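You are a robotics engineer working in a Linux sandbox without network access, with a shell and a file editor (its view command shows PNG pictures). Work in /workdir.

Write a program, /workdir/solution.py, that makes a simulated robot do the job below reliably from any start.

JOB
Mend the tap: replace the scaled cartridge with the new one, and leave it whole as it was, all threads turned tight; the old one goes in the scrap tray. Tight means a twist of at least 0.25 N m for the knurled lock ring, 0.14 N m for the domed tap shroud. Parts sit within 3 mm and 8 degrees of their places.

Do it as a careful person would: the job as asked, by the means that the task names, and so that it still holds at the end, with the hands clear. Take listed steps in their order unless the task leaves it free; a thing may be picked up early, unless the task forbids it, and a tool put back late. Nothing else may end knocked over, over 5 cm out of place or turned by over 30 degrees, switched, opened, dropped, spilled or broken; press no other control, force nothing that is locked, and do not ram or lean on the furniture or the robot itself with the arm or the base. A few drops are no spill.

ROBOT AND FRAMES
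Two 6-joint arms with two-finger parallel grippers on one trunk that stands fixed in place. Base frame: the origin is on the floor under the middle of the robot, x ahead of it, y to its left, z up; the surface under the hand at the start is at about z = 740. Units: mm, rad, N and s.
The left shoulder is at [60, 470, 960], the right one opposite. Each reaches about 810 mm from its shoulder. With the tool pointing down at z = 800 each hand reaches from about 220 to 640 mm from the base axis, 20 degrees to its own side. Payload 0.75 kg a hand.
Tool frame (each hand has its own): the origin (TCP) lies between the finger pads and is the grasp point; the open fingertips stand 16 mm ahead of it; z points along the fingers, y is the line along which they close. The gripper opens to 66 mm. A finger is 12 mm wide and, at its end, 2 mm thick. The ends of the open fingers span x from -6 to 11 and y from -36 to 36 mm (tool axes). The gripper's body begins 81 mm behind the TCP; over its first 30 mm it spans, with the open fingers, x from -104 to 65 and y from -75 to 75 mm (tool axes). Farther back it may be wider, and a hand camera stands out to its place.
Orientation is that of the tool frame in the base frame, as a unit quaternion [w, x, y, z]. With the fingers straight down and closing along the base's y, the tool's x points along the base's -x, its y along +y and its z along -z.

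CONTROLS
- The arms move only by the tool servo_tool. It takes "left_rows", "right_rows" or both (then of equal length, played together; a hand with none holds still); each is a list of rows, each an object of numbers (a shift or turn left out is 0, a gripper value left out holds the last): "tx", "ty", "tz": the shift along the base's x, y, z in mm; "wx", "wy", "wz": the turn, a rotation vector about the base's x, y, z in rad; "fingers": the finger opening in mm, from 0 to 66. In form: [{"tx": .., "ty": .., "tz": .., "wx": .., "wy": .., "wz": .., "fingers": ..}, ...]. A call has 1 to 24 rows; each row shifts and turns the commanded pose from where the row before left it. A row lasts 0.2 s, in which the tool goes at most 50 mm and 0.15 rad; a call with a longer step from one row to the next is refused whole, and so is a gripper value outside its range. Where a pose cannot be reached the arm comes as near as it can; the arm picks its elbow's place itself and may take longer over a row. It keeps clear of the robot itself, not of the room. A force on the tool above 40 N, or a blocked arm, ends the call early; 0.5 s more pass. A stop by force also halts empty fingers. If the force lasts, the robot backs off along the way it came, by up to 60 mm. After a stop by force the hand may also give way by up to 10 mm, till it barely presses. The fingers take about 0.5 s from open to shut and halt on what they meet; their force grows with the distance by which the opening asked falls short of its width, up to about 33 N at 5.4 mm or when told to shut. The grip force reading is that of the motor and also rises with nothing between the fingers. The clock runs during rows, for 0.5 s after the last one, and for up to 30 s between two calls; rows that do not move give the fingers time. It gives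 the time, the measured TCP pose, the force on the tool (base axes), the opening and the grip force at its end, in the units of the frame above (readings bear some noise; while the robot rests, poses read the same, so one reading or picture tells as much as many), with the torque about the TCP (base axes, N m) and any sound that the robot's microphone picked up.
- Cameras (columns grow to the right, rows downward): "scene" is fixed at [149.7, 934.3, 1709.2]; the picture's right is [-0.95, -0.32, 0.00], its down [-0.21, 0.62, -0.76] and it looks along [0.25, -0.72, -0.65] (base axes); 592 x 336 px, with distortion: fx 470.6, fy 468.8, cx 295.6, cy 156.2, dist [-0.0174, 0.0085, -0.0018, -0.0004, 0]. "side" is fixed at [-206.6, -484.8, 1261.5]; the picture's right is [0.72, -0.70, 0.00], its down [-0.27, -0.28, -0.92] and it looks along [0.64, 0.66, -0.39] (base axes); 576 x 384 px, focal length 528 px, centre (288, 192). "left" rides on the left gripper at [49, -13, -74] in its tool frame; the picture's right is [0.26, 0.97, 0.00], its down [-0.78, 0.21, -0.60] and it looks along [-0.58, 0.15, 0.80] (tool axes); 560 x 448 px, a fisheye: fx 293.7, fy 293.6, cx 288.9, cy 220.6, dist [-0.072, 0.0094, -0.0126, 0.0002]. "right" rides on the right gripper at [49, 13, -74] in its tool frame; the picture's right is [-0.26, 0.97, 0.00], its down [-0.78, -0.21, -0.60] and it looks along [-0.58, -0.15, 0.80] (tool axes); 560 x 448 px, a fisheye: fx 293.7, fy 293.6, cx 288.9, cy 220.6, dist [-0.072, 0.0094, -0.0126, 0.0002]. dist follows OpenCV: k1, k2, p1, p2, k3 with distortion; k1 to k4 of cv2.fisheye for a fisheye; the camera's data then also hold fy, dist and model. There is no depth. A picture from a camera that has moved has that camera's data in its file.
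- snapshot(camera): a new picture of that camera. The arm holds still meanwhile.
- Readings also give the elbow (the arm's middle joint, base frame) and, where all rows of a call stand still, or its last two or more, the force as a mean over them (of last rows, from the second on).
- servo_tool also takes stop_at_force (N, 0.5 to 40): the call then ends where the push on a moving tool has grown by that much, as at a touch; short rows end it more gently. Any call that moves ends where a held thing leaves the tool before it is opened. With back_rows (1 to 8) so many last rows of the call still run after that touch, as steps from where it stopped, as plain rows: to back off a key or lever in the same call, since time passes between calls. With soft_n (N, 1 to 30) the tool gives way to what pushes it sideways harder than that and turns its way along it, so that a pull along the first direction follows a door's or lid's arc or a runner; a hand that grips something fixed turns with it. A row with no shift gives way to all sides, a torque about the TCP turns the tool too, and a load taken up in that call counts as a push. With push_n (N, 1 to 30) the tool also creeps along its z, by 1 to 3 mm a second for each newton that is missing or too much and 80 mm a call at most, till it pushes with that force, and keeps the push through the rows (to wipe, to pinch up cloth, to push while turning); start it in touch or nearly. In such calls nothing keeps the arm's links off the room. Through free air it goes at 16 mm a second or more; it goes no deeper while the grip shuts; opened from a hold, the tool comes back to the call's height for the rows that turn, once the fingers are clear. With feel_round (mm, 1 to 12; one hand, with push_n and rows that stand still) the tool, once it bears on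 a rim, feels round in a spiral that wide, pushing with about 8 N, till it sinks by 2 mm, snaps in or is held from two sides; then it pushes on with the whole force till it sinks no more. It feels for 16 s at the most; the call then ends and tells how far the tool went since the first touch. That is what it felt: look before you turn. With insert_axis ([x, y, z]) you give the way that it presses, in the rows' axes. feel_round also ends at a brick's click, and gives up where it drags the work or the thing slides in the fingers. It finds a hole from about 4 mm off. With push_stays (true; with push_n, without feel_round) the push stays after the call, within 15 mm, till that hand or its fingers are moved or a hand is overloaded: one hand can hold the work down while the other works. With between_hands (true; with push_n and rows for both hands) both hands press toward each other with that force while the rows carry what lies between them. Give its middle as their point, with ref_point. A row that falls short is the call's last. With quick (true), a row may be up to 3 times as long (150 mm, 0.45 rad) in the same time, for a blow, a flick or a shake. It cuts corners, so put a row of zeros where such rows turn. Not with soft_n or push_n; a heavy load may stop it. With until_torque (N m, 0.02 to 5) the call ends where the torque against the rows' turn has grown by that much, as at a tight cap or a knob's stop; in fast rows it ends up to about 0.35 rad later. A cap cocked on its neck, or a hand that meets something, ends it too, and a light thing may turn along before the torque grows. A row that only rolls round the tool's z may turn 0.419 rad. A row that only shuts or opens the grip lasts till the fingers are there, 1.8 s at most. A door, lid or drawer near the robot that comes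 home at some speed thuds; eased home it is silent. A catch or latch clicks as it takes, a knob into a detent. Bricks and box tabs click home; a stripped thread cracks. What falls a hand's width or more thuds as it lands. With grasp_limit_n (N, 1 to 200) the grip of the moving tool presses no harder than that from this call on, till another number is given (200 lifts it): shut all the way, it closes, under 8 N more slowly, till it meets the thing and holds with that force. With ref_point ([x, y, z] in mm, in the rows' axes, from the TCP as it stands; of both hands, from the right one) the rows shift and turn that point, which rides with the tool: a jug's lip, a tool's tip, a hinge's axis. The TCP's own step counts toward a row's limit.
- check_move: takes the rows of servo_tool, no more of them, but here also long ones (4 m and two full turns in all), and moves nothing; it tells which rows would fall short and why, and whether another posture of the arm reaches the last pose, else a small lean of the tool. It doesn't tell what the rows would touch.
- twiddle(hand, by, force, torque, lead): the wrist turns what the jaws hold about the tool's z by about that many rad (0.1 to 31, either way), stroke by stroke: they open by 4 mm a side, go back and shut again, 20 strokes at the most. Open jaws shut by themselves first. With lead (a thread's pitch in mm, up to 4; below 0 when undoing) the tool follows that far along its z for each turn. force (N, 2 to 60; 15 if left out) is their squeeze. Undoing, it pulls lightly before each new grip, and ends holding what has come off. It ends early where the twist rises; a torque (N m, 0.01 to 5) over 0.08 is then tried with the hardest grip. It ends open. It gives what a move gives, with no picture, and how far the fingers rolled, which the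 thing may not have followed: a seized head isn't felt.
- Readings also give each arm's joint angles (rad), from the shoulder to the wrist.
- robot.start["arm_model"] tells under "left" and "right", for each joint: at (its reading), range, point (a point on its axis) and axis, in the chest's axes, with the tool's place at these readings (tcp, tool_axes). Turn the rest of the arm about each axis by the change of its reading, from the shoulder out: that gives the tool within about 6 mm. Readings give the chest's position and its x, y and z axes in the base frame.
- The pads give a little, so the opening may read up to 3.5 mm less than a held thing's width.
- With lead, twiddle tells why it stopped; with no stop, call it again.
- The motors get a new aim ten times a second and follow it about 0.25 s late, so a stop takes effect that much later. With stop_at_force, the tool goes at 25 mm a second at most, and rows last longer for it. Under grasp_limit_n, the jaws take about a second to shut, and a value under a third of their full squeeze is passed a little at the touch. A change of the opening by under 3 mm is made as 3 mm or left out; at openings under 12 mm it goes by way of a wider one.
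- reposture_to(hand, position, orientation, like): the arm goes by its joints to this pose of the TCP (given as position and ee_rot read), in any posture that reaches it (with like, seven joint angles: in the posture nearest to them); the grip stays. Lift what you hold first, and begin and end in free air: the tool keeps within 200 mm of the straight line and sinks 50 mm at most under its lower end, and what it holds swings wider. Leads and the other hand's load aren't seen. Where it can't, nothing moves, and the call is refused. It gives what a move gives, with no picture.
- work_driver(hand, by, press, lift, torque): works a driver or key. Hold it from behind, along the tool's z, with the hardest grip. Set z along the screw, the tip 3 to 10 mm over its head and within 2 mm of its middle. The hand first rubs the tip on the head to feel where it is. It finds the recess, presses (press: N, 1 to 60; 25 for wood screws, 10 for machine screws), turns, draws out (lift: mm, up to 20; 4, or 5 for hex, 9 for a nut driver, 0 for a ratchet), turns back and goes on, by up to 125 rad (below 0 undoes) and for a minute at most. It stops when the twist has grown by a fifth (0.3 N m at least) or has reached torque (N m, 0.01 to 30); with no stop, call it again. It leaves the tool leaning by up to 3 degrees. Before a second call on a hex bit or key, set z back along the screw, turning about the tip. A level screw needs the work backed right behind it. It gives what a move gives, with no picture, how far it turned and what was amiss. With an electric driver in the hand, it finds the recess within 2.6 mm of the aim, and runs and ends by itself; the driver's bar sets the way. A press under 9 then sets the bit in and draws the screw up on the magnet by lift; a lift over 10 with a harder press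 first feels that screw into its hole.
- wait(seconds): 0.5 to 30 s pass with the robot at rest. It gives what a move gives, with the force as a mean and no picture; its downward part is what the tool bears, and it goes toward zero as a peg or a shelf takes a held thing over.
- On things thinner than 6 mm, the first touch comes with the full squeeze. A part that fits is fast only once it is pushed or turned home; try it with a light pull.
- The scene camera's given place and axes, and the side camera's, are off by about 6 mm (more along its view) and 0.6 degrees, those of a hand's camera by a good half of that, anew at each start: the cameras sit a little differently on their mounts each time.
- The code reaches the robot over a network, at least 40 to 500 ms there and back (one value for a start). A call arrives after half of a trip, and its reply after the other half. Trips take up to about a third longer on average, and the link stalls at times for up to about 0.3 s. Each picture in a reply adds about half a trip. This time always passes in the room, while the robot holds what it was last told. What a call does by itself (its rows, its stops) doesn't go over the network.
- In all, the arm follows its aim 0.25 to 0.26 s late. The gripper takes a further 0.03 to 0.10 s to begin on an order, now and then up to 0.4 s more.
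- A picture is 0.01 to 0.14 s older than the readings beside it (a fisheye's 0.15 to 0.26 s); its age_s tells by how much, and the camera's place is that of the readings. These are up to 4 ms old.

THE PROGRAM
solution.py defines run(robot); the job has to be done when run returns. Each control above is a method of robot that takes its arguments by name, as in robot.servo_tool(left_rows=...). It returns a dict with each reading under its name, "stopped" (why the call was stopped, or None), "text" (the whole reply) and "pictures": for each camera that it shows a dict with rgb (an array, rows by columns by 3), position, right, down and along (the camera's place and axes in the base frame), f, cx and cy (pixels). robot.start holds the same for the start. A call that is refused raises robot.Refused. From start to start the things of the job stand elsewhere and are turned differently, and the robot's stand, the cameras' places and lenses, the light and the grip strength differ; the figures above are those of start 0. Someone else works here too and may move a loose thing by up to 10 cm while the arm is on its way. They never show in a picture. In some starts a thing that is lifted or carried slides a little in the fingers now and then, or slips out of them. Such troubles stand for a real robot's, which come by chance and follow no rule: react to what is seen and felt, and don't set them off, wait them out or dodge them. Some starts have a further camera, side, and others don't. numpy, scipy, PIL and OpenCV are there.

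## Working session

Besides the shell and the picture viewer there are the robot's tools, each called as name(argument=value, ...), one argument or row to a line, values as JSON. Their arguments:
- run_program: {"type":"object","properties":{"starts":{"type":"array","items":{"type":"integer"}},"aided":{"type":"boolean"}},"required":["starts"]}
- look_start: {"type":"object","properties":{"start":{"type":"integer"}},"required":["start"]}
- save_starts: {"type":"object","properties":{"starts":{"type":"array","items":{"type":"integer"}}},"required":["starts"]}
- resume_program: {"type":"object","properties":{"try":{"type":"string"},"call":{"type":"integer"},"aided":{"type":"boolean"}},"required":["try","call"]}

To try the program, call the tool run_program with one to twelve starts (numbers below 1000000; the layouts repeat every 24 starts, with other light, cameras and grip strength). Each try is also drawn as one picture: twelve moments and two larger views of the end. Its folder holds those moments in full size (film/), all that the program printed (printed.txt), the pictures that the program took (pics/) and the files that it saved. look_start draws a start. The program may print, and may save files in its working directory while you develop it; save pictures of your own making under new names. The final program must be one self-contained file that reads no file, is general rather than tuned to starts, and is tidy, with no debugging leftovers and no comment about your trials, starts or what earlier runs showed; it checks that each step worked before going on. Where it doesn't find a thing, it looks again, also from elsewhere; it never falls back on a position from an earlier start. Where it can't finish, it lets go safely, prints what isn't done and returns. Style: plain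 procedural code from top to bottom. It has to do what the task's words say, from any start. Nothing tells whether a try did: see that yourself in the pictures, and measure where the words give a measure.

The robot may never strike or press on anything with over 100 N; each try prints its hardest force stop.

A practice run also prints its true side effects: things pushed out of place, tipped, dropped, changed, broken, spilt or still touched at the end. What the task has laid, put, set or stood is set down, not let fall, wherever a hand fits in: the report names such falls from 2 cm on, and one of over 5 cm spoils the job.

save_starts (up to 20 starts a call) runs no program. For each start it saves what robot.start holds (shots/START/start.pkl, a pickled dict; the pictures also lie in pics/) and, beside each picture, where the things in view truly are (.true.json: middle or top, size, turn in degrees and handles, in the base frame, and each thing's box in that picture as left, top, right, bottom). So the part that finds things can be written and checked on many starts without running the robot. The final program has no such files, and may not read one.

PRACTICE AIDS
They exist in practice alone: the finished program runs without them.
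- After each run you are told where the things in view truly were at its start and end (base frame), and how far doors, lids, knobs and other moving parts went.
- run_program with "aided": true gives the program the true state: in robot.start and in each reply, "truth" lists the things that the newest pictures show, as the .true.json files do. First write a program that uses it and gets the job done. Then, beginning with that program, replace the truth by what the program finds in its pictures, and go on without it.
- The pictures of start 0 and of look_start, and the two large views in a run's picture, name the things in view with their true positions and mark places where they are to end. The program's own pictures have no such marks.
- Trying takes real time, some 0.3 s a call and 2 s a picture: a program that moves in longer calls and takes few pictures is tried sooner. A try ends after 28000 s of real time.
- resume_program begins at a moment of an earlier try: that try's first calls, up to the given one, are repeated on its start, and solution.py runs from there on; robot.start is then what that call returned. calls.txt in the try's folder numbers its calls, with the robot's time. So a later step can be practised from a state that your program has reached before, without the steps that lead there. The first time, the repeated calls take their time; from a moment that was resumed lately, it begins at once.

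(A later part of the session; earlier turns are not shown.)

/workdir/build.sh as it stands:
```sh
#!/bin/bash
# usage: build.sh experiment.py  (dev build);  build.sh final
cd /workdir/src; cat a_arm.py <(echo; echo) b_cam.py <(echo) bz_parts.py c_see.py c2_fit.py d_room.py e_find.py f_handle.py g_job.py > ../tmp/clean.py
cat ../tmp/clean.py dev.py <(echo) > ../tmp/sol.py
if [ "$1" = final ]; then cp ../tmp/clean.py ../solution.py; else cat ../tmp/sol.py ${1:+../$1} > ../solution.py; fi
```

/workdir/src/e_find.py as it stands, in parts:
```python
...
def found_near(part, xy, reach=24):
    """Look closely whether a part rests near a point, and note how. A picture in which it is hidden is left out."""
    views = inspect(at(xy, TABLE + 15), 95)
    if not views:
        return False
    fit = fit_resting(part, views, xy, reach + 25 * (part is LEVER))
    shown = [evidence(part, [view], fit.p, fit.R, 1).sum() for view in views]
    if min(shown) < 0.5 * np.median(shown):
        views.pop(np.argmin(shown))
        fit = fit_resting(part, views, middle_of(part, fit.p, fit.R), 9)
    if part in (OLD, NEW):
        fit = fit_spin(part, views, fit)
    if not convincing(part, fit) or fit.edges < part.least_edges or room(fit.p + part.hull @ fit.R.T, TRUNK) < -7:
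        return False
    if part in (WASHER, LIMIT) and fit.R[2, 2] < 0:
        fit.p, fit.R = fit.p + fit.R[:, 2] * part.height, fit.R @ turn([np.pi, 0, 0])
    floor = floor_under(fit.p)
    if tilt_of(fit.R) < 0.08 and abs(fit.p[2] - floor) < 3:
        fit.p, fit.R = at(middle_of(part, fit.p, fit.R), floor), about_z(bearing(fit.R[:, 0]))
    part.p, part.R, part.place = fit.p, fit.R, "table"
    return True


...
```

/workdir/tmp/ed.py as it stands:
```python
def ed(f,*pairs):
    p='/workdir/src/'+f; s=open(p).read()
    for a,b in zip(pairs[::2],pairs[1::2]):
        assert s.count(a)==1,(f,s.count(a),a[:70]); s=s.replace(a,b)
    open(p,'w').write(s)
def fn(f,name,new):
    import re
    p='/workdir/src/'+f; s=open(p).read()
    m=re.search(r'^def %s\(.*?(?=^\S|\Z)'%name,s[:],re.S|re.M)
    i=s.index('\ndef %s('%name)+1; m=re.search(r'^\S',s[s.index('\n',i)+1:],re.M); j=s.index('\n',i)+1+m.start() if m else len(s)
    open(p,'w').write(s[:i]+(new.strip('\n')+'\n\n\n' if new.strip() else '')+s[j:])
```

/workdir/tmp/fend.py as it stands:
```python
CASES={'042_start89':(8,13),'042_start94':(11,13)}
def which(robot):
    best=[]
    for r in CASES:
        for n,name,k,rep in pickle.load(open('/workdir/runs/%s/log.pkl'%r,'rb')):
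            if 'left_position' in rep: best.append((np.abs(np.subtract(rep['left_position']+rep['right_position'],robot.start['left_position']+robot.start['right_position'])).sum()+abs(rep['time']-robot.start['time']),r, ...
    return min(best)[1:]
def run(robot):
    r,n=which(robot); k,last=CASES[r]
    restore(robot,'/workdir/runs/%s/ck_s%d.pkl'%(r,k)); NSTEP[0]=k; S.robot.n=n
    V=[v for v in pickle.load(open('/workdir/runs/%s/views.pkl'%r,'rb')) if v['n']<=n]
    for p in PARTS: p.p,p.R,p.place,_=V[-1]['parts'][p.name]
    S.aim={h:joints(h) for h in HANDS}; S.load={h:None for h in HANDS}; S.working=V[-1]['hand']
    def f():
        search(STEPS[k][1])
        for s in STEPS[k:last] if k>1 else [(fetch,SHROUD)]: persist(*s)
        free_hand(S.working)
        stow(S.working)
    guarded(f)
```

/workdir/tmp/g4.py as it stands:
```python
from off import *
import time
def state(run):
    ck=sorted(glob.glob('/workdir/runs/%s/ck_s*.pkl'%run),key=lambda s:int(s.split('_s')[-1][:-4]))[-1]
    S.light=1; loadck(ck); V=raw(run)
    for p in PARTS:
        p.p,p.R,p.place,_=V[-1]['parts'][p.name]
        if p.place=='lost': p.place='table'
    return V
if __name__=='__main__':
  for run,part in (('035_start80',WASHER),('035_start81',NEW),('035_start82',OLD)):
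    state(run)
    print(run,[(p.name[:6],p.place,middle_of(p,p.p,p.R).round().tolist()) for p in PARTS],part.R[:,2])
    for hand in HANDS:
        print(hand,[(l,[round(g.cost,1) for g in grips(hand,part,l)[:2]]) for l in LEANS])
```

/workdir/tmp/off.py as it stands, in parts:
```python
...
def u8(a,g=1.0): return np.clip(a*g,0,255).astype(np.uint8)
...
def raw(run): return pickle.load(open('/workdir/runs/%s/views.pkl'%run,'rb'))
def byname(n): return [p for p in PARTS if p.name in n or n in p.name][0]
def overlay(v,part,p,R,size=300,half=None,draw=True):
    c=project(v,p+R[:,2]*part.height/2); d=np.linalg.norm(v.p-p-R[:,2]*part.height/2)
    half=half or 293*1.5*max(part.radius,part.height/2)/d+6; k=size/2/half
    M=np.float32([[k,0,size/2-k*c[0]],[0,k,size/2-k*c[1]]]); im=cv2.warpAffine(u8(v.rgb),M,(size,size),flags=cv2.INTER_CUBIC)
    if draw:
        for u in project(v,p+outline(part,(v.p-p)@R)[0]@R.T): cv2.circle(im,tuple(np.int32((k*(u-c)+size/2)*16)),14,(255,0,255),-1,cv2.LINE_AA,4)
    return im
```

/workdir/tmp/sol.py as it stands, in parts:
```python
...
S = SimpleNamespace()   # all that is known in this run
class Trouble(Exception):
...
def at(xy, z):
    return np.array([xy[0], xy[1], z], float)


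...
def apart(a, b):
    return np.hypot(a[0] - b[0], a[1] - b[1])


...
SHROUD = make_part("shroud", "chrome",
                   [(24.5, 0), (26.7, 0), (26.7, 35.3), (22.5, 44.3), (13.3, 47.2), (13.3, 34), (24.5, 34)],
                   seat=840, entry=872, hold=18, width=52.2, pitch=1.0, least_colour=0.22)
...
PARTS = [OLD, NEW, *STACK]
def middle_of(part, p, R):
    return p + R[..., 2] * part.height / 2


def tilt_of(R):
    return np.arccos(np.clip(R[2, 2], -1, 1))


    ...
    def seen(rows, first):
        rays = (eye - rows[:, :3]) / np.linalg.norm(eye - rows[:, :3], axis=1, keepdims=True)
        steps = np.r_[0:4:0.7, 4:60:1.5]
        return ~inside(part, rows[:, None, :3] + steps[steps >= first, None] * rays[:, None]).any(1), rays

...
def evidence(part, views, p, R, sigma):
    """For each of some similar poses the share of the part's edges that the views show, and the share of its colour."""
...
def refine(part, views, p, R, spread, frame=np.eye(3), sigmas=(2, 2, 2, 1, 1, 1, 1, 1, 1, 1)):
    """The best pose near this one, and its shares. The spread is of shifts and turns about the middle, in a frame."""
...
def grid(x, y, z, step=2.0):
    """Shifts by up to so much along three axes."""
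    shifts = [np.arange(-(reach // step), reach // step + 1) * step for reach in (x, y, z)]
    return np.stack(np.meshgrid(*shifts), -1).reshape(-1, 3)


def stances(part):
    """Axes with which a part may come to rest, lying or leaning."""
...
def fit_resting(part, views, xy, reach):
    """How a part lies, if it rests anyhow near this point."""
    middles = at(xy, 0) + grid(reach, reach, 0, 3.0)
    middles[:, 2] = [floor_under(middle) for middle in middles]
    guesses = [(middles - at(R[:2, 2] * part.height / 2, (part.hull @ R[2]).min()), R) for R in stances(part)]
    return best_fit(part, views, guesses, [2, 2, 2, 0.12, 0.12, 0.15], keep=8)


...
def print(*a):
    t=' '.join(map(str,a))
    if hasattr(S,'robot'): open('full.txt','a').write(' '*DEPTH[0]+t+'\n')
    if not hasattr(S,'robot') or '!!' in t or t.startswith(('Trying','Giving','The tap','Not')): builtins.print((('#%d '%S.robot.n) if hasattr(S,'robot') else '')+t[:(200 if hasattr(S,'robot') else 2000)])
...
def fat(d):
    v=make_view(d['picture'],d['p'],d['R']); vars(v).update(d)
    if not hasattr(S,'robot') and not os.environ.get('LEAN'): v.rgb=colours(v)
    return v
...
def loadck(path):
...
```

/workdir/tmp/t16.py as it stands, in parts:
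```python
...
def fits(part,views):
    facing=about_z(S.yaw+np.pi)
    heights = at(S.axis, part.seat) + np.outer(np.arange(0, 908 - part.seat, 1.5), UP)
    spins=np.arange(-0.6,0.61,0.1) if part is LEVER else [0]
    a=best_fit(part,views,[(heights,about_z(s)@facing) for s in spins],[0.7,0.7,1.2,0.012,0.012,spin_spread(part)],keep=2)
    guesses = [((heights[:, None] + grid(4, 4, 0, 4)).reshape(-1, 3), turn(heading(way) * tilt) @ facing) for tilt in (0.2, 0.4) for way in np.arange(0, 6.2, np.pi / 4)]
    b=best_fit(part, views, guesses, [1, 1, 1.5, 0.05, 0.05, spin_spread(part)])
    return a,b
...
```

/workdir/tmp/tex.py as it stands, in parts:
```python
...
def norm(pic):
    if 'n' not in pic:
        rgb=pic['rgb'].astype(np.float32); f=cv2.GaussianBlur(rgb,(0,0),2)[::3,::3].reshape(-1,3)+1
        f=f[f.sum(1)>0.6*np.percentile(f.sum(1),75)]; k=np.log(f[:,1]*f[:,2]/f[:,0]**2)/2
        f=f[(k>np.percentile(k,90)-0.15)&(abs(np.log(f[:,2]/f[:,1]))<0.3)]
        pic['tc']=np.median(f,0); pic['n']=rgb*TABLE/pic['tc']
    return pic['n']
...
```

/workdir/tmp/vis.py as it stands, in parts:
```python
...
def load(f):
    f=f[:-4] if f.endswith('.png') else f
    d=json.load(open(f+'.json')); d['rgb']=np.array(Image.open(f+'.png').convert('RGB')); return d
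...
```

```bash
cd /workdir && cat runs/043_start94/full.txt | cut -c1-190
```

```text
search(shroud) #1242
 found_near(shroud, [188. 446. 773.]) #1242
  fit found_near shroud v2 NO e 0.22 c 0.62 mid [176.8 461.8 764.5] tilt 84.0 moved [-11.5  15.4  -9. ] | true d [ 266.3 -241.6   -1.5] tilt 180
 found_near(shroud, [242 784]) #1274
  fit found_near shroud v11 NO e 0.18 c 0.91 mid [246.9 811.3 769.4] tilt 101.7 moved [ 58.7 365.   -4.1] | true d [ 196.1 -591.1   -6.4] tilt 180
 found_near(shroud, [326 780]) #1284
  fit found_near shroud v14 NO e 0.19 c 1.00 mid [308.9 804.6 764.2] tilt 90.3 moved [120.6 358.2  -9.3] | true d [ 134.1 -584.3   -1.2] tilt 180
 found_near(shroud, [454 220]) #1294
  fit found_near shroud v17 OK e 0.49 c 0.61 mid [443.4 219.6 763.7] tilt 179.8 moved [ 255.1 -226.7   -9.8] | true d [-0.3  0.6 -0.7] tilt 180
CK s11 1304
put_on(shroud) #1304
 take_off(shroud) #1304
 ferry(shroud) #1304
  carry(shroud, [[380. 300. 740.] [350.   0. 740.]]) #1304
   pick_up(shroud, left lean 0.80 cost 1.8) #1304
    fit locate shroud v18 OK e 0.52 c 0.27 mid [442.9 220.  763.6] tilt 178.6 moved [-0.5  0.4 -0.1] | true d [ 0.2  0.2 -0.6] tilt 180
   set_down(left, [380. 300. 740.]) #1317
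    fit see_load shroud v19 OK e 0.46 c 0.67 mid [382.3 299.5 790.5] tilt 87.6 moved [ 0.2 -1.1  0.7] | true d [ 0.5  1.3 -0.5] tilt 89
    search(shroud) #1330
     found_near(shroud, [380. 300. 767.]) #1330
      fit found_near shroud v22 OK e 0.46 c 0.70 mid [386.9 296.9 767.6] tilt 88.7 moved [ 6.9 -3.   0.3] | true d [ 1.   0.9 -0.6] tilt 90
 ferry(shroud) #1341
  carry(shroud, [[380. 300. 740.] [350.   0. 740.]]) #1341
   pick_up(shroud, left lean 0.80 cost 1.6) #1341
    fit locate shroud v23 OK e 0.55 c 0.63 mid [387.1 296.7 767.3] tilt 89.8 moved [ 0.2 -0.2 -0.4] | true d [ 0.8  1.1 -0.3] tilt 90
   set_down(left, [380. 300. 740.]) #1356
    fit see_load shroud v24 OK e 0.53 c 0.50 mid [380.6 299.6 785.8] tilt 0.7 moved [-0.5 -0.1 -0.5] | true d [ 0.3  0.3 -0.8] tilt 0
    fit locate shroud v25 OK e 0.62 c 0.40 mid [381.1 299.3 763.6] tilt 0.0 moved [ 0.2 -0.3 -0. ] | true d [-0.3  0.6  0.4] tilt 0
 pick_up(shroud, left lean 0.00 cost 0.0) #1369
  fit locate shroud v26 OK e 0.63 c 0.48 mid [380.8 299.3 763.6] tilt 0.0 moved [-0.3  0.  -0. ] | true d [0.1 0.5 0.4] tilt 0
 fit see_load shroud v27 OK e 0.48 c 0.33 mid [514.5 128.8 936.9] tilt 0.2 moved [-0.6  0.2  0.5] | true d [ 0.6 -0.3  0.1] tilt 0
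 fit see_load shroud v28 OK e 0.47 c 0.27 mid [515.1 129.6 900.8] tilt 0.5 moved [ 0.1  0.1 -0.1] | true d [-0.  -0.1  0.2] tilt 0
 sink(shroud, [515. 129. 865.], R) #1404
  -> False z-seat 31.2
 draw_off(shroud) #1406
 fit see_load shroud v29 OK e 0.47 c 0.34 mid [515.1 129.4 939.8] tilt 1.1 moved [ 0.1 -0.2  0.4] | true d [0.  0.1 0.2] tilt 1
 fit see_load shroud v30 OK e 0.49 c 0.26 mid [515.9 128.7 906.9] tilt 0.2 moved [ 0.4 -0.2  0.2] | true d [ 0.2 -0.2  0.1] tilt 0
 sink(shroud, [515. 130. 865.], R) #1436
  -> True z-seat 3.4
 screw_on(shroud) #1444
 fit found_on_tap shroud v33 OK e 0.55 c 0.63 mid [515.1 129.3 863.5] tilt 0.0 moved [ 0.  -0.2 -0.1] | true d [-0.   0.2  0.5] tilt 0
CK s12 1543
put_on(lever) #1543
 take_off(lever) #1543
 pick_up(lever, left lean 0.00 cost 0.0) #1543
  fit locate lever v34 NO e 0.06 c 0.00 mid [440.3 560.8 752.5] tilt 0.0 moved [-12.3   2.    0. ] | true d [ 87.1 -28.4  -0.5] tilt 0 dyaw -2
Trying again: the lever is not where it was.
free_hand(left) #1549
search(lever) #1553
 found_near(lever, [453. 559. 752.]) #1553
  fit found_near lever v37 NO e 0.21 c 0.52 mid [456.  522.6 758.6] tilt 92.5 moved [  3.4 -36.3   6.1] | true d [71.4  9.9 -6.6] tilt 0 dyaw 178
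 found_near(lever, [526 532]) #1585
  fit found_near lever v46 OK e 0.54 c 0.78 mid [526.5 532.2 751.9] tilt 0.8 moved [ 73.8 -26.6  -0.6] | true d [0.9 0.2 0.1] tilt 0 dyaw -0
put_on(lever) #1595
 take_off(lever) #1595
 pick_up(lever, left lean 0.00 cost 0.0) #1595
  fit locate lever v47 OK e 0.57 c 0.73 mid [526.3 532.2 752.5] tilt 0.0 moved [-0.1 -0.   0. ] | true d [ 1.   0.3 -0.5] tilt 0 dyaw -0
 fit see_load lever v48 OK e 0.41 c 0.72 mid [515.5 130.4 930. ] tilt 1.3 moved [ 0.9  0.9 -0.2] | true d [-0.4 -0.6 -0. ] tilt 1 dyaw -1
 fit see_load lever v49 OK e 0.42 c 0.72 mid [516.1 129.4 922.7] tilt 0.7 moved [ 0.5  0.1 -0.1] | true d [-1.  -0.6  1.3] tilt 1 dyaw -1
 sink(lever, [517. 129. 909.], R) #1647
  -> True z-seat 0.5
 press_home(lever) #1652
     ~#1661 heard: snap
 fit found_on_tap lever v52 OK e 0.39 c 0.91 mid [515.1 129.4 901.5] tilt 0.3 moved [ 0.  -0.1 -0. ] | true d [-0.   0.1  0.5] tilt 0 dyaw -1
free_hand(left) #1673
cpu 69 calls 1679 views 53 mem 334
```

resume_program(
  try="042_start89",
  call=1236,
  aided=true,
)

```text
start 89: the program ran to its end; ended at 5280 s after 1365 calls; force stops 1, the hardest at 40 N; side effects: none; picture: runs/044_start89/film.png
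truly, at the start (base frame, mm): new cartridge middle [421.0, 263.0, 779.0], turned -107.0 degrees; domed tap shroud middle [520.0, 135.0, 864.0], turned -90.0 degrees; tap lever middle [484.0, 135.0, 902.0], turned -90.0 degrees; scrap tray top [525.0, -140.0, 744.0], turned -90.0 degrees; scrap tray middle [525.0, -140.0, 751.0], turned -90.0 degrees
truly, at the end (base frame, mm): new cartridge middle [518.0, 135.0, 865.0], turned -87.0 degrees; hot limit ring middle [520.0, 135.0, 876.0], turned -87.0 degrees; knurled lock ring middle [520.0, 135.0, 858.0], turned -63.0 degrees; domed tap shroud middle [201.0, 189.0, 766.0], turned -84.0 degrees; tap lever middle [422.0, 554.0, 752.0], turned -77.0 degrees; scaled cartridge middle [525.0, -142.0, 783.0], turned -22.0 degrees; scrap tray top [525.0, -140.0, 744.0], turned -90.0 degrees; scrap tray middle [525.0, -140.0, 751.0], turned -90.0 degrees; tap leaflet middle [839.0, -22.0, 873.0], turned -90.0 degrees
#1377 Trying again: the thrust washer has turned in the fingers.
#1686 Trying again: the shroud is not where it was.
#1837 Trying again: the shroud cannot be found.
#1987 Trying again: the shroud cannot be found.
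#2141 Trying again: the shroud cannot be found.
#2297 Trying again: the shroud cannot be found.
#2448 Trying again: the shroud cannot be found.
#2601 Trying again: the shroud cannot be found.
#2601 !! TROUBLE the shroud cannot be found
```

```bash
cd /workdir && grep -n "shroud" runs/044_start89/full.txt | cut -c1-190 | head -30
```

```text
86:put_on(shroud) #1681
87: take_off(shroud) #1681
88: ferry(shroud) #1681
89:  carry(shroud, [[380. 300. 740.] [350.   0. 740.]]) #1681
90:   pick_up(shroud, left lean 0.90 cost 4.4) #1681
91:    fit locate shroud v59 NO e 0.04 c 0.74 mid [172.9 340.2 763.7] tilt 83.7 moved [-2.8  8.7  0.2] | true d [  25.3 -152.2    2.3] tilt 90
92:Trying again: the shroud is not where it was.
94:search(shroud) #1690
95: found_near(shroud, [176. 332. 763.]) #1690
96:  fit found_near shroud v62 OK e 0.31 c 0.52 mid [174.2 350.1 766.1] tilt 89.3 moved [-1.5 18.6  2.6] | true d [  24.1 -162.1   -0.1] tilt 90
97: found_near(shroud, [210 168]) #1723
98:  fit found_near shroud v71 OK e 0.28 c 0.55 mid [201.6 182.4 767.2] tilt 116.3 moved [  25.9 -149.2    3.7] | true d [-3.4  5.6 -1.2] tilt 90
99: found_near(shroud, [242 784]) #1733
100:  fit found_near shroud v74 NO e 0.15 c 0.92 mid [251.1 810.1 766. ] tilt 92.2 moved [ 75.4 478.6   2.5] | true d [ -52.9 -622.1    0. ] tilt 90
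101: found_near(shroud, [518 784]) #1744
102:  fit found_near shroud v77 NO e 0.26 c 0.94 mid [530.2 802.8 766.1] tilt 117.9 moved [354.5 471.3   2.6] | true d [-332.  -614.8   -0.1] tilt 90
103: found_near(shroud, [418 784]) #1754
104:  fit found_near shroud v80 NO e 0.21 c 1.00 mid [446.6 806.6 765.9] tilt 90.8 moved [270.9 475.    2.5] | true d [-248.3 -618.5    0.1] tilt 90
105: found_near(shroud, [610 664]) #1780
106:  fit found_near shroud v87 NO e 0.05 c 0.00 mid [595.3 688.2 769.2] tilt 113.4 moved [419.5 356.6   5.8] | true d [-397.  -500.2   -3.2] tilt 90
107: found_near(shroud, [182 108]) #1793
108:  fit found_near shroud v90 NO e 0.12 c 0.10 mid [196.5 131.6 769.2] tilt 111.4 moved [  20.8 -200.     5.7] | true d [ 1.8 56.4 -3.2] tilt 90
109: found_near(shroud, [618 724]) #1805
110:  fit found_near shroud v93 NO e 0.22 c 0.06 mid [614.7 743.3 767.6] tilt 114.2 moved [439.  411.7   4.2] | true d [-416.5 -555.3   -1.6] tilt 90
111: found_near(shroud, [614 776]) #1816
112:  fit found_near shroud v96 NO e 0.13 c 0.88 mid [616.5 800.7 766.7] tilt 88.1 moved [440.7 469.2   3.2] | true d [-418.2 -612.7   -0.7] tilt 90
113: fit found_on_tap shroud v99 NO e 0.28 c 0.06 mid [517.1 133.7 866.6] tilt 0.0 moved [ 341.3 -197.9  103.1] | true d [-318.8   54.3 -100.6] tilt 90
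114:Trying again: the shroud cannot be found.
116:search(shroud) #1841
117: found_near(shroud, [176. 332. 763.]) #1841
```

```bash
cd /workdir/tmp && cat > g14.py <<'EOF'
from g4 import *
S.light=1; loadck('/workdir/runs/044_start89/ck_s11.pkl') if os.path.exists('/workdir/runs/044_start89/base.pkl') else None
V=raw('044_start89'); F=pickle.load(open('/workdir/runs/044_start89/fits.pkl','rb'))
f=[f for f in F if f[2]==71][0]
views=[fat(V[i]) for i in (69,70,71)]
print([v.p.round().tolist() for v in views],[v.hand for v in views])
a=np.hstack([cv2.resize(u8(v.rgb),(400,320)) for v in views])
b=np.hstack([overlay(v,SHROUD,f[4],f[5],400) for v in views])
Image.fromarray(np.vstack([a,b])).save('g1.png')
print(f[-1],[evidence(SHROUD,[v],f[4],f[5],1).ravel() for v in views])
for xy,reach in (((210,168),24),((200,188),24),((200,188),9)):
    fit=fit_resting(SHROUD,views,np.array(xy),reach); print(middle_of(SHROUD,fit.p,fit.R),fit.R[:,2],fit.edges,fit.colour)
EOF
python g14.py
```

```text
[[261.0, 181.0, 944.0], [176.0, 204.0, 942.0], [196.0, 119.0, 946.0]] ['left', 'left', 'left']
(array([198.28, 188.03, 766.  ]), np.float64(-3.038289434691855), 90) [array([0.23, 0.34]), array([0.21, 0.65]), array([0.39, 0.69])]
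[201.64 182.38 767.15] [ 0.12 -0.89 -0.44] 0.28197241253909516 0.5542212734891249
[198.82 187.23 766.2 ] [ 0.99  0.1  -0.01] 0.3630889395776313 0.6179422286067817
[198.82 187.23 766.2 ] [ 0.99  0.1  -0.01] 0.3630889395776313 0.6179422286067817
```

View /workdir/tmp/g1.png

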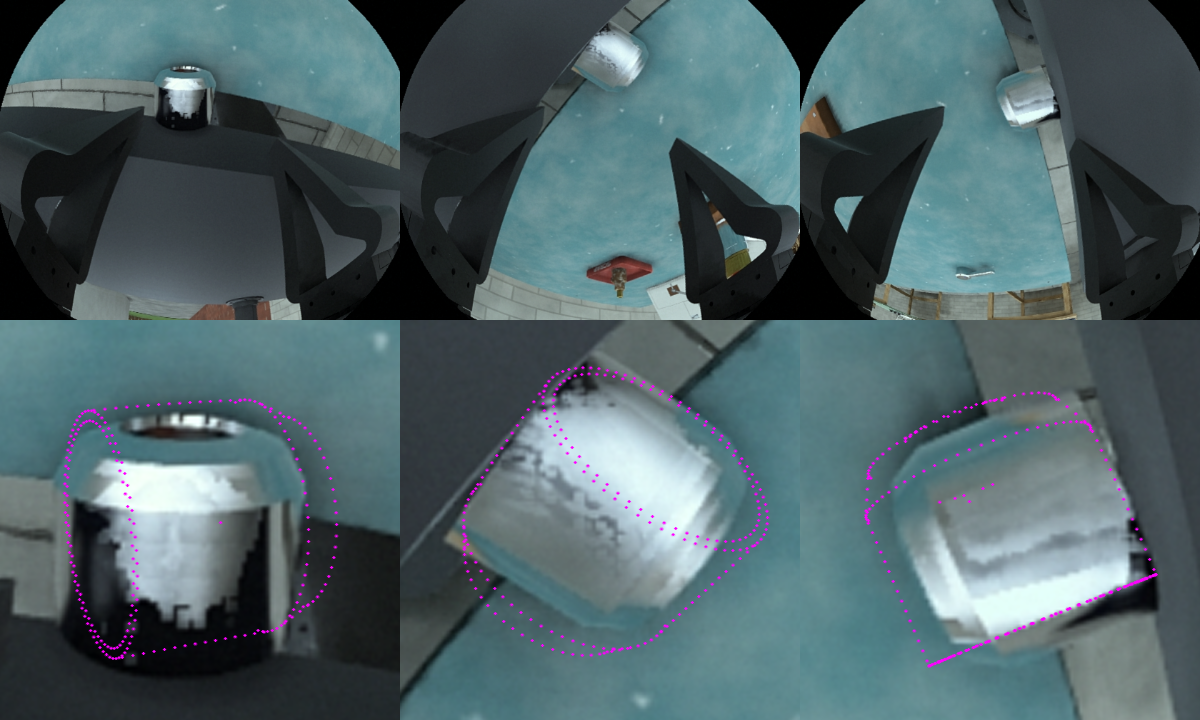

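```bash
cd /workdir/tmp && python - <<'EOF'
from ed import *
ed('e_find.py',
'''        views.pop(np.argmin(shown))
        fit = fit_resting(part, views, middle_of(part, fit.p, fit.R), 9)
''','''        views.pop(np.argmin(shown))
    fit = max(fit, fit_resting(part, views, middle_of(part, fit.p, fit.R), 9), key=lambda fit: fit.score)
''')
EOF
cd .. && ./build.sh && cd tmp && cat g13.py; cat > g16.py <<'EOF'
from g4 import *
import time
# found_near replayed on recorded inspections: old verdict against new
rows=[]
for r in sorted(glob.glob('/workdir/runs/042_start*')+glob.glob('/workdir/runs/035_start*')):
    V=state(os.path.basename(r)); F=pickle.load(open(r+'/fits.pkl','rb')); seen=set()
    for who,name,i,ok,p,R,e,c,t in F:
        if who!='found_near' or t is None: continue
        part=byname(name); m=middle_of(part,p,R); key=(name,tuple((m/15).round()))
        if key in seen: continue
        seen.add(key)
        idx=[j for j in (i-2,i-1,i) if V[j]['tag'].startswith('inspect') and V[i]['n']-V[j]['n']<12]
        views=[fat(V[j]) for j in idx]; xy=np.mean([V[j]['tool'][0] for j in idx],0)
        if apart(xy,m)>60: xy=m
        inspect=lambda *a:list(views)
        for q in PARTS: q.p,q.R,q.place,_=V[i]['parts'][q.name]
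        t0=time.time(); new=found_near(part,xy); m2=middle_of(part,part.p,part.R)
        print(r[-11:],i,name[:8],'old',ok,'%.2f'%e,'err %.0f'%np.linalg.norm(m-t[0]),'| new',new,('err %.0f tilt %.0f/%s'%(np.linalg.norm(m2-t[0]),np.degrees(tilt_of(part.R)),t[2]) if new else ''),'%.0fs'%(time.time()-t0),flush=True)
EOF
LEAN=1 timeout 570 python g16.py > g16.txt 2>&1; wc -l g16.txt; awk '{ if (($5=="True")!=($11=="True") || ($11=="True" && $13>4)) print }' g16.txt; tail -3 g16.txt
```

```text
from off import *
# statistics of accepted found_near fits: right vs wrong
rows=[]
for r in sorted(glob.glob('/workdir/runs/0[34]*_start*/fits.pkl')):
    for who,name,vi,ok,p,R,e,c,t in pickle.load(open(r,'rb')):
        if who=='found_near' and t is not None:
            part=byname(name); d=np.linalg.norm(t[0]-middle_of(part,p,R))
            rows.append((name,d<8,ok,e,c,r.split('/')[-2],vi,middle_of(part,p,R).round(),np.degrees(tilt_of(R))))
for part in PARTS:
    good=np.array([(x[3],x[4]) for x in rows if x[0]==part.name and x[1]]); bad=sorted([x for x in rows if x[0]==part.name and not x[1] and x[4]>part.least_colour*0.7],key=lambda x:-x[3])
    print(part.name,len(good),'e pct',np.percentile(good[:,0],[0,5,25,50]) if len(good) else '', 'c',np.percentile(good[:,1],[0,5,50]) if len(good) else '')
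    for x in bad[:9]: print('    wrong e %.2f c %.2f'%x[3:5],x[2],x[5],x[6],x[7],'%.0f'%x[8])
16 g16.txt
  File "<string>", line 304, in set_fingers
  File "<string>", line 178, in servo
AttributeError: 'types.SimpleNamespace' object has no attribute 'robot'
```

```bash
cd /workdir/tmp && sed -i 's/^        inspect=lambda/        off.inspect=lambda/; s/^import time/import time, off/' g16.py && LEAN=1 timeout 570 python g16.py > g16.txt 2>&1; wc -l g16.txt; awk '{ if (($5=="True")!=($11=="True") || ($11=="True" && $13>4)) print }' g16.txt | head -60; tail -3 g16.txt
```

```text
5 g16.txt
    print(r[-11:],i,name[:8],'old',ok,'%.2f'%e,'err %.0f'%np.linalg.norm(m-t[0]),'| new',new,('err %.0f tilt %.0f/%s'%(np.linalg.norm(m2-t[0]),np.degrees(tilt_of(part.R)),t[2]) if new else ''),'%.0fs'%(time.time()-t0),flush=True)
    ~~~~~^^^^^^^^^^^^^^^^^^^^^^^^^^^^^^^^^^^^^^^^^^^^^^^^^^^^^^^^^^^^^^^^^^^^^^^^^^^^^^^^^^^^^^^^^^^^^^^^^^^^^^^^^^^^^^^^^^^^^^^^^^^^^^^^^^^^^^^^^^^^^^^^^^^^^^^^^^^^^^^^^^^^^^^^^^^^^^^^^^^^^^^^^^^^^^^^^^^^^^^^^^^^^^^^^^^^^^^^^^^^
TypeError: print() got an unexpected keyword argument 'flush'
```

```bash
cd /workdir/tmp && sed -i 's/,flush=True//' g16.py && LEAN=1 timeout 570 python -u g16.py > g16.txt 2>&1; wc -l g16.txt; awk '{ if (($5=="True")!=($11=="True") || ($11=="True" && $13>4)) print }' g16.txt | head -60; tail -3 g16.txt
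```

```text
62 g16.txt
035_start87 149 shroud old False 0.23 err 413 | new False  9s
035_start87 161 shroud old False 0.17 err 32 | new False  7s
035_start87 167 shroud old False 0.22 err 658 | new False  8s
```

```bash
cd /workdir/tmp && grep -v "old False.*new False" g16.txt | cut -c5-; sed -i "s#+glob.glob('/workdir/runs/035_start\*')##" g16.py && sed -i "s/        if key in seen: continue/        if key in seen or not ok and np.linalg.norm(m-t[0])>60: continue/" g16.py && LEAN=1 timeout 570 python -u g16.py > g17.txt 2>&1; cut -c5- g17.txt
```

```text
start80 2 new cart old True 0.41 err 2 | new True err 1 tilt 0/0 12s
start80 11 lever old True 0.53 err 1 | new True err 1 tilt 0/0 16s
start80 25 hot limi old True 0.73 err 1 | new True err 1 tilt 0/180 4s
start80 57 thrust w old True 0.80 err 0 | new True err 0 tilt 0/180 3s
start81 2 new cart old True 0.46 err 0 | new True err 0 tilt 0/0 15s
start81 11 lever old True 0.48 err 1 | new True err 1 tilt 0/0 15s
start81 48 new cart old True 0.49 err 26 | new True err 26 tilt 0/1 14s
start81 58 new cart old True 0.51 err 159 | new True err 159 tilt 91/1 14s
start82 2 new cart old True 0.45 err 1 | new True err 1 tilt 0/0 14s
start82 11 lever old True 0.53 err 1 | new True err 1 tilt 0/0 16s
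start82 29 thrust w old True 0.80 err 1 | new True err 0 tilt 0/0 3s
start82 54 scaled c old True 0.38 err 2 | new True err 2 tilt 89/90 12s
start83 2 new cart old True 0.46 err 1 | new True err 1 tilt 0/0 13s
start83 13 shroud old True 0.65 err 1 | new True err 1 tilt 0/0 9s
start83 36 scaled c old True 0.47 err 2 | new True err 2 tilt 90/90 10s
start84 2 new cart old True 0.45 err 1 | new True err 1 tilt 0/0 12s
start84 19 thrust w old True 0.79 err 0 | new True err 0 tilt 0/0 3s
start84 28 scaled c old True 0.40 err 1 | new True err 1 tilt 90/90 10s
start84 35 scaled c old True 0.37 err 1 | new True err 1 tilt 0/0 12s
start84 74 shroud old True 0.36 err 4 | new True err 4 tilt 89/90 8s
start84 79 shroud old True 0.66 err 1 | new True err 1 tilt 0/0 9s
start84 95 lever old True 0.53 err 1 | new True err 1 tilt 0/0 12s
start85 2 new cart old True 0.48 err 1 | new True err 0 tilt 0/0 12s
start85 16 shroud old True 0.45 err 1 | new True err 1 tilt 89/90 8s
start85 25 hot limi old True 0.71 err 1 | new True err 1 tilt 0/0 3s
start85 51 new cart old True 0.44 err 0 | new True err 0 tilt 0/0 12s
start85 72 new cart old True 0.49 err 0 | new True err 0 tilt 0/0 12s
start85 104 shroud old True 0.36 err 4 | new True err 4 tilt 91/90 8s
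start86 2 new cart old True 0.45 err 1 | new True err 1 tilt 0/0 11s
start86 49 lock rin old True 0.74 err 0 | new True err 0 tilt 0/0 5s
start86 59 lock rin old True 0.53 err 150 | new True err 149 tilt 179/0 7s
start86 64 lock rin old True 0.62 err 1 | new True err 1 tilt 90/90 5s
start86 69 lock rin old True 0.74 err 0 | new True err 0 tilt 0/0 5s
start87 2 new cart old True 0.47 err 0 | new True err 0 tilt 0/0 12s
start88 2 new cart old True 0.49 err 1 | new True err 0 tilt 0/0 12s
start88 58 lock rin old True 0.61 err 1 | new True err 1 tilt 90/90 6s
start88 63 lock rin old True 0.78 err 1 | new True err 1 tilt 0/0 6s
start88 91 lever old True 0.55 err 36 | new True err 36 tilt 179/180 13s
start88 96 lever old True 0.38 err 39 | new True err 36 tilt 91/90 15s
start88 101 lever old True 0.50 err 1 | new True err 1 tilt 8/0 12s
start89 2 new cart old True 0.51 err 1 | new True err 0 tilt 0/0 12s
start89 13 shroud old False 0.13 err 57 | new False  8s
start89 16 shroud old False 0.22 err 45 | new False  7s
start89 29 shroud old False 0.17 err 28 | new False  9s
start89 56 shroud old False 0.10 err 37 | new False  8s
start89 66 shroud old False 0.18 err 32 | new False  9s
start89 93 shroud old True 0.29 err 57 | new False  7s
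start89 104 lock rin old True 0.52 err 2 | new True err 2 tilt 121/123 6s
start89 115 scaled c old True 0.43 err 3 | new True err 3 tilt 90/90 11s
start89 127 scaled c old True 0.44 err 2 | new True err 2 tilt 90/90 11s
start89 137 new cart old True 0.49 err 0 | new True err 0 tilt 0/0 12s
start89 153 thrust w old True 0.35 err 222 | new False  3s
start89 156 shroud old False 0.21 err 44 | new False  8s
start89 183 thrust w old True 0.35 err 223 | new False  3s
start89 186 shroud old False 0.17 err 20 | new False  9s
start89 198 shroud old False 0.15 err 28 | new False  8s
start89 201 shroud old False 0.12 err 57 | new False  8s
start89 204 shroud old True 0.36 err 145 | new False  7s
start89 220 thrust w old True 0.36 err 223 | new False  3s
start90 2 new cart old True 0.48 err 1 | new True err 1 tilt 0/0 13s
start90 17 lock rin old True 0.53 err 1 | new True err 1 tilt 179/180 6s
start90 33 scaled c old True 0.45 err 2 | new True err 2 tilt 91/90 10s
start90 40 scaled c old True 0.43 err 2 | new True err 2 tilt 90/90 11s
start90 59 thrust w old True 0.80 err 1 | new True err 0 tilt 0/0 3s
start90 71 thrust w old True 0.78 err 1 | new True err 0 tilt 0/0 3s
start90 82 lock rin old True 0.63 err 1 | new True err 1 tilt 91/90 6s
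start90 87 lock rin old True 0.73 err 0 | new True err 0 tilt 0/0 6s
start91 2 new cart old True 0.47 err 0 | new True err 0 tilt 0/0 11s
start91 17 lock rin old True 0.77 err 0 | new True err 0 tilt 0/0 6s
start91 36 scaled c old True 0.46 err 1 | new True err 1 tilt 90/90 11s
start91 43 scaled c old True 0.43 err 1 | new True err 1 tilt 91/90 11s
start91 53 new cart old True 0.53 err 2 | new True err 2 tilt 91/90 11s
start92 2 new cart old True 0.47 err 0 | new True err 0 tilt 0/0 11s
start92 26 scaled c old True 0.38 err 0 | new True err 0 tilt 0/0 10s
start93 2 new cart old True 0.47 err 1 | new True err 1 tilt 0/0 12s
start93 16 shroud old True 0.50 err 1 | new True err 1 tilt 91/90 8s
start93 25 hot limi old True 0.68 err 1 | new True err 1 tilt 0/0 3s
start93 42 thrust w old True 0.76 err 1 | new True err 0 tilt 0/0 3s
start93 61 new cart old True 0.48 err 0 | new True err 1 tilt 0/0 12s
start94 2 new cart old True 0.47 err 1 | new True err 1 tilt 0/0 12s
start94 29 scaled c old True 0.45 err 1 | new True err 1 tilt 91/90 11s
start94 42 scaled c old True 0.45 err 2 | new True err 2 tilt 91/90 10s
start94 61 thrust w old True 0.80 err 1 | new True err 0 tilt 0/0 3s
start94 98 shroud old True 0.34 err 292 | new False  8s
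start94 116 shroud old True 0.29 err 340 | new False  8s
start94 132 shroud old True 0.45 err 337 | new False  8s
start95 2 new cart old True 0.43 err 1 | new True err 1 tilt 0/0 13s
start95 19 thrust w old True 0.81 err 1 | new True err 0 tilt 0/0 3s
start95 47 thrust w old True 0.81 err 1 | new True err 0 tilt 0/0 3s
start95 82 hot limi old True 0.72 err 1 | new True err 1 tilt 0/0 3s
```

```bash
cd /workdir && sed -n '1688,1692p' runs/044_start89/calls.txt; ls runs/044_start89/*.pkl; sed -i "1s/.*/CASES={'044_start89':(11,13)}/" tmp/fend.py && ./build.sh tmp/fend.py
```

```text
1688 3264.5 s servo_tool
1689 3265.7 s servo_tool
1690 3268.0 s servo_tool
1691 3269.2 s servo_tool
1692 3270.3 s servo_tool
runs/044_start89/base.pkl
runs/044_start89/ck_s10.pkl
runs/044_start89/ck_s11.pkl
runs/044_start89/ck_s8.pkl
runs/044_start89/ck_s9.pkl
runs/044_start89/fits.pkl
runs/044_start89/log.pkl
runs/044_start89/views.pkl
```

resume_program(
  try="044_start89",
  call=1690,
  aided=true,
)

```text
start 89: the program ran to its end; ended at 3606 s after 147 calls; force stops 0; side effects: none; picture: runs/045_start89/film.png
truly, at the start (base frame, mm): new cartridge middle [421.0, 263.0, 779.0], turned -107.0 degrees; domed tap shroud middle [520.0, 135.0, 864.0], turned -90.0 degrees; tap lever middle [484.0, 135.0, 902.0], turned -90.0 degrees; scrap tray top [525.0, -140.0, 744.0], turned -90.0 degrees; scrap tray middle [525.0, -140.0, 751.0], turned -90.0 degrees
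truly, at the end (base frame, mm): new cartridge middle [518.0, 135.0, 865.0], turned -87.0 degrees; thrust washer middle [520.0, 135.0, 865.0], turned 24.0 degrees; hot limit ring middle [520.0, 135.0, 876.0], turned -87.0 degrees; knurled lock ring middle [520.0, 135.0, 858.0], turned -63.0 degrees; domed tap shroud middle [201.0, 189.0, 766.0], turned -84.0 degrees; tap lever middle [422.0, 554.0, 752.0], turned -77.0 degrees; scaled cartridge middle [525.0, -142.0, 783.0], turned -22.0 degrees; scrap tray top [525.0, -140.0, 744.0], turned -90.0 degrees; scrap tray middle [525.0, -140.0, 751.0], turned -90.0 degrees; tap leaflet middle [839.0, -22.0, 873.0], turned -90.0 degrees
#1837 !! TROUBLE the shroud cannot be found
```

```bash
cd /workdir && cut -c1-190 runs/045_start89/full.txt | head -30; grep -n "def found_near" -A 24 tmp/clean.py
```

```text
search(shroud) #1690
 found_near(shroud, [176. 332. 763.]) #1690
  fit found_near shroud v2 OK e 0.34 c 0.52 mid [174.2 361.9 767. ] tilt 89.7 moved [-1.6 30.3  3.6] | true d [  24.1 -173.9   -1. ] tilt 90
 found_near(shroud, [210 168]) #1723
  fit found_near shroud v11 NO e 0.28 c 0.55 mid [201.6 182.5 767.1] tilt 116.9 moved [  25.8 -149.     3.7] | true d [-3.3  5.5 -1.1] tilt 90
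 found_near(shroud, [242 784]) #1733
  fit found_near shroud v14 NO e 0.16 c 0.93 mid [251.4 810.2 765.4] tilt 83.2 moved [ 75.7 478.7   1.9] | true d [ -53.1 -622.2    0.6] tilt 90
 found_near(shroud, [322 780]) #1744
  fit found_near shroud v17 NO e 0.14 c 0.90 mid [307.7 813.8 765.1] tilt 90.5 moved [131.9 482.3   1.6] | true d [-109.4 -625.8    0.9] tilt 90
 found_near(shroud, [438 784]) #1754
  fit found_near shroud v20 NO e 0.23 c 1.00 mid [447.2 809.4 766.6] tilt 85.0 moved [271.5 477.8   3.1] | true d [-248.9 -621.4   -0.6] tilt 90
 found_near(shroud, [610 664]) #1780
  fit found_near shroud v27 NO e 0.05 c 0.00 mid [596.6 688.1 767.7] tilt 109.5 moved [420.8 356.5   4.2] | true d [-398.3 -500.1   -1.7] tilt 90
 found_near(shroud, [622 724]) #1793
  fit found_near shroud v30 NO e 0.15 c 0.12 mid [616.3 744.  769.2] tilt 112.2 moved [440.5 412.5   5.8] | true d [-418.  -556.    -3.2] tilt 90
 found_near(shroud, [414 784]) #1804
  fit found_near shroud v33 NO e 0.20 c 0.93 mid [430.9 816.2 766.9] tilt 83.2 moved [255.2 484.6   3.4] | true d [-232.7 -628.1   -0.9] tilt 90
 found_near(shroud, [182 132]) #1814
  fit found_near shroud v36 NO e 0.20 c 0.48 mid [196.7 172.5 771.2] tilt 139.5 moved [  20.9 -159.1    7.7] | true d [ 1.6 15.5 -5.2] tilt 90
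 fit found_on_tap shroud v39 NO e 0.27 c 0.06 mid [516.9 133.8 866.2] tilt 0.1 moved [ 341.1 -197.8  102.7] | true d [-318.6   54.3 -100.2] tilt 90
!! TROUBLE the shroud cannot be found
cpu 82 calls 1837 views 40 mem 324
1058:def found_near(part, xy, reach=24):
1059-    """Look closely whether a part rests near a point, and note how. A picture in which it is hidden is left out."""
1060-    views = inspect(at(xy, TABLE + 15), 95)
1061-    if not views:
1062-        return False
1063-    fit = fit_resting(part, views, xy, reach + 25 * (part is LEVER))
1064-    shown = [evidence(part, [view], fit.p, fit.R, 1).sum() for view in views]
1065-    if min(shown) < 0.5 * np.median(shown):
1066-        views.pop(np.argmin(shown))
1067-    fit = max(fit, fit_resting(part, views, middle_of(part, fit.p, fit.R), 9), key=lambda fit: fit.score)
1068-    if part in (OLD, NEW):
1069-        fit = fit_spin(part, views, fit)
1070-    if not convincing(part, fit) or fit.edges < part.least_edges or room(fit.p + part.hull @ fit.R.T, TRUNK) < -7:
1071-        return False
1072-    if part in (WASHER, LIMIT) and fit.R[2, 2] < 0:
1073-        fit.p, fit.R = fit.p + fit.R[:, 2] * part.height, fit.R @ turn([np.pi, 0, 0])
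1074-    floor = floor_under(fit.p)
1075-    if tilt_of(fit.R) < 0.08 and abs(fit.p[2] - floor) < 3:
1076-        fit.p, fit.R = at(middle_of(part, fit.p, fit.R), floor), about_z(bearing(fit.R[:, 0]))
1077-    part.p, part.R, part.place = fit.p, fit.R, "table"
1078-    return True
1079-
1080-
1081-def found_on_tap(part):
1082-    """Look closely whether a part is on the tap, straight or caught askew, and note how."""
```

```bash
cd /workdir/tmp && cat > g14.py <<'EOF'
from g4 import *
V=state('045_start89') if glob.glob('/workdir/runs/045_start89/ck_s*') else (state('044_start89'),raw('045_start89'))[1]
views=[fat(V[i]) for i in (9,10,11)]
part=SHROUD
for xy,reach in (((210,168),24),((201.6,182.5),9),((200,188),9)):
    middles = at(xy, 0) + grid(reach, reach, 0, 3.0); middles[:,2]=740
    rough=[]
    for R in stances(part):
        places=middles - at(R[:2, 2] * part.height / 2, (part.hull @ R[2]).min())
        e,c=evidence(part,views,places,R,3); k=np.argmax(e+0.3*c); rough.append((e[k]+0.3*c[k],e[k],c[k],places[k],R))
    rough.sort(key=lambda r:-r[0]); print(xy,len(rough))
    for n,(s,e,c,p,R) in enumerate(rough[:40]):
        if n<8 or R[0,2]>0.9:
            f=refine(part,views,p,R,[2,2,2,0.12,0.12,0.15])
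            print('  ',n,'%.3f e %.2f c %.2f'%(s,e,c),middle_of(part,p,R).round(),R[:,2],'-> %.2f %.2f'%(f.edges,f.colour),middle_of(part,f.p,f.R).round(),f.R[:,2])
EOF
python g14.py
```

```text
(210, 168) 134
   0 0.388 e 0.20 c 0.62 [204. 186. 767.] [-0. -1.  0.] -> 0.19 0.60 [203. 187. 767.] [-0.06 -1.    0.04]
   1 0.377 e 0.21 c 0.56 [195. 174. 771.] [ 0.06 -0.7  -0.71] -> 0.22 0.55 [195. 174. 769.] [ 0.09 -0.7  -0.71]
   2 0.375 e 0.18 c 0.64 [201. 180. 767.] [0.99 0.12 0.  ] -> 0.23 0.60 [200. 182. 766.] [0.99 0.13 0.04]
   3 0.374 e 0.19 c 0.61 [201. 186. 767.] [ 0.24 -0.97  0.  ] -> 0.21 0.59 [201. 186. 766.] [ 0.16 -0.99  0.01]
   4 0.372 e 0.19 c 0.59 [204. 189. 767.] [0. 1. 0.] -> 0.25 0.59 [201. 189. 766.] [-0.07  1.   -0.01]
   5 0.369 e 0.20 c 0.56 [201. 174. 771.] [ 0.28 -0.65 -0.71] -> 0.20 0.54 [200. 175. 771.] [ 0.23 -0.66 -0.71]
   6 0.367 e 0.19 c 0.60 [198. 180. 767.] [ 0.46 -0.89  0.  ] -> 0.21 0.56 [199. 179. 766.] [ 0.39 -0.92 -0.01]
   7 0.360 e 0.19 c 0.57 [204. 183. 769.] [ 0.12 -0.92 -0.38] -> 0.28 0.55 [202. 183. 767.] [ 0.12 -0.88 -0.45]
   30 0.335 e 0.16 c 0.58 [201. 180. 767.] [0.94 0.35 0.  ] -> 0.22 0.58 [199. 182. 766.] [0.99 0.15 0.01]
   33 0.334 e 0.15 c 0.61 [204. 183. 767.] [ 0.99 -0.12  0.  ] -> 0.16 0.58 [204. 184. 767.] [ 0.99 -0.12  0.04]
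(201.6, 182.5) 134
   0 0.400 e 0.22 c 0.61 [202. 180. 767.] [0.99 0.12 0.  ] -> 0.25 0.60 [202. 182. 763.] [0.99 0.06 0.08]
   1 0.396 e 0.22 c 0.60 [199. 186. 767.] [-0. -1.  0.] -> 0.25 0.61 [197. 185. 765.] [ 0.08 -1.   -0.02]
   2 0.391 e 0.21 c 0.59 [202. 186. 767.] [ 0.24 -0.97  0.  ] -> 0.21 0.59 [201. 186. 766.] [ 0.16 -0.99  0.01]
   3 0.387 e 0.23 c 0.52 [196. 174. 771.] [ 0.06 -0.7  -0.71] -> 0.22 0.55 [195. 174. 769.] [ 0.09 -0.7  -0.71]
   4 0.381 e 0.22 c 0.53 [199. 174. 771.] [ 0.28 -0.65 -0.71] -> 0.20 0.54 [200. 175. 770.] [ 0.22 -0.67 -0.71]
   5 0.381 e 0.21 c 0.58 [202. 188. 767.] [0. 1. 0.] -> 0.25 0.60 [201. 189. 766.] [-0.07  1.   -0.02]
   6 0.379 e 0.22 c 0.55 [199. 176. 769.] [ 0.35 -0.85 -0.38] -> 0.18 0.56 [199. 177. 769.] [ 0.39 -0.89 -0.24]
   7 0.376 e 0.20 c 0.57 [199. 180. 767.] [ 0.46 -0.89  0.  ] -> 0.21 0.58 [200. 179. 767.] [ 0.31 -0.95  0.03]
   24 0.350 e 0.18 c 0.56 [205. 182. 767.] [ 0.99 -0.12  0.  ] -> 0.16 0.58 [204. 183. 767.] [ 0.99 -0.12  0.04]
   29 0.348 e 0.18 c 0.57 [202. 180. 767.] [0.94 0.35 0.  ] -> 0.24 0.59 [198. 182. 767.] [ 0.99  0.15 -0.05]
(200, 188) 134
   0 0.401 e 0.21 c 0.65 [200. 188. 767.] [0.99 0.12 0.  ] -> 0.35 0.62 [199. 187. 766.] [ 0.99  0.1  -0.01]
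   1 0.396 e 0.21 c 0.62 [203. 188. 767.] [-0. -1.  0.] -> 0.20 0.61 [202. 187. 765.] [-0.02 -1.    0.06]
   2 0.391 e 0.22 c 0.58 [203. 188. 767.] [0. 1. 0.] -> 0.25 0.60 [201. 189. 766.] [-0.07  1.   -0.01]
   3 0.374 e 0.21 c 0.56 [200. 179. 769.] [ 0.35 -0.85 -0.38] -> 0.20 0.55 [199. 180. 770.] [ 0.33 -0.88 -0.35]
   4 0.370 e 0.20 c 0.56 [197. 179. 767.] [ 0.46 -0.89  0.  ] -> 0.20 0.56 [198. 178. 765.] [ 0.44 -0.9   0.03]
   5 0.369 e 0.20 c 0.58 [203. 194. 769.] [ 0.12  0.92 -0.38] -> 0.21 0.60 [200. 193. 770.] [ 0.04  0.94 -0.33]
   6 0.369 e 0.18 c 0.62 [200. 185. 767.] [ 0.24 -0.97  0.  ] -> 0.21 0.59 [201. 186. 766.] [ 0.15 -0.99  0.  ]
   7 0.366 e 0.20 c 0.55 [200. 179. 767.] [-0.24  0.97  0.  ] -> 0.19 0.56 [199. 180. 765.] [-0.22  0.98  0.02]
   14 0.360 e 0.20 c 0.55 [206. 185. 767.] [ 0.99 -0.12  0.  ] -> 0.16 0.57 [204. 184. 767.] [ 0.99 -0.11  0.04]
   21 0.355 e 0.19 c 0.57 [191. 185. 769.] [ 0.92  0.12 -0.38] -> 0.25 0.58 [196. 187. 768.] [ 0.98  0.11 -0.14]
```

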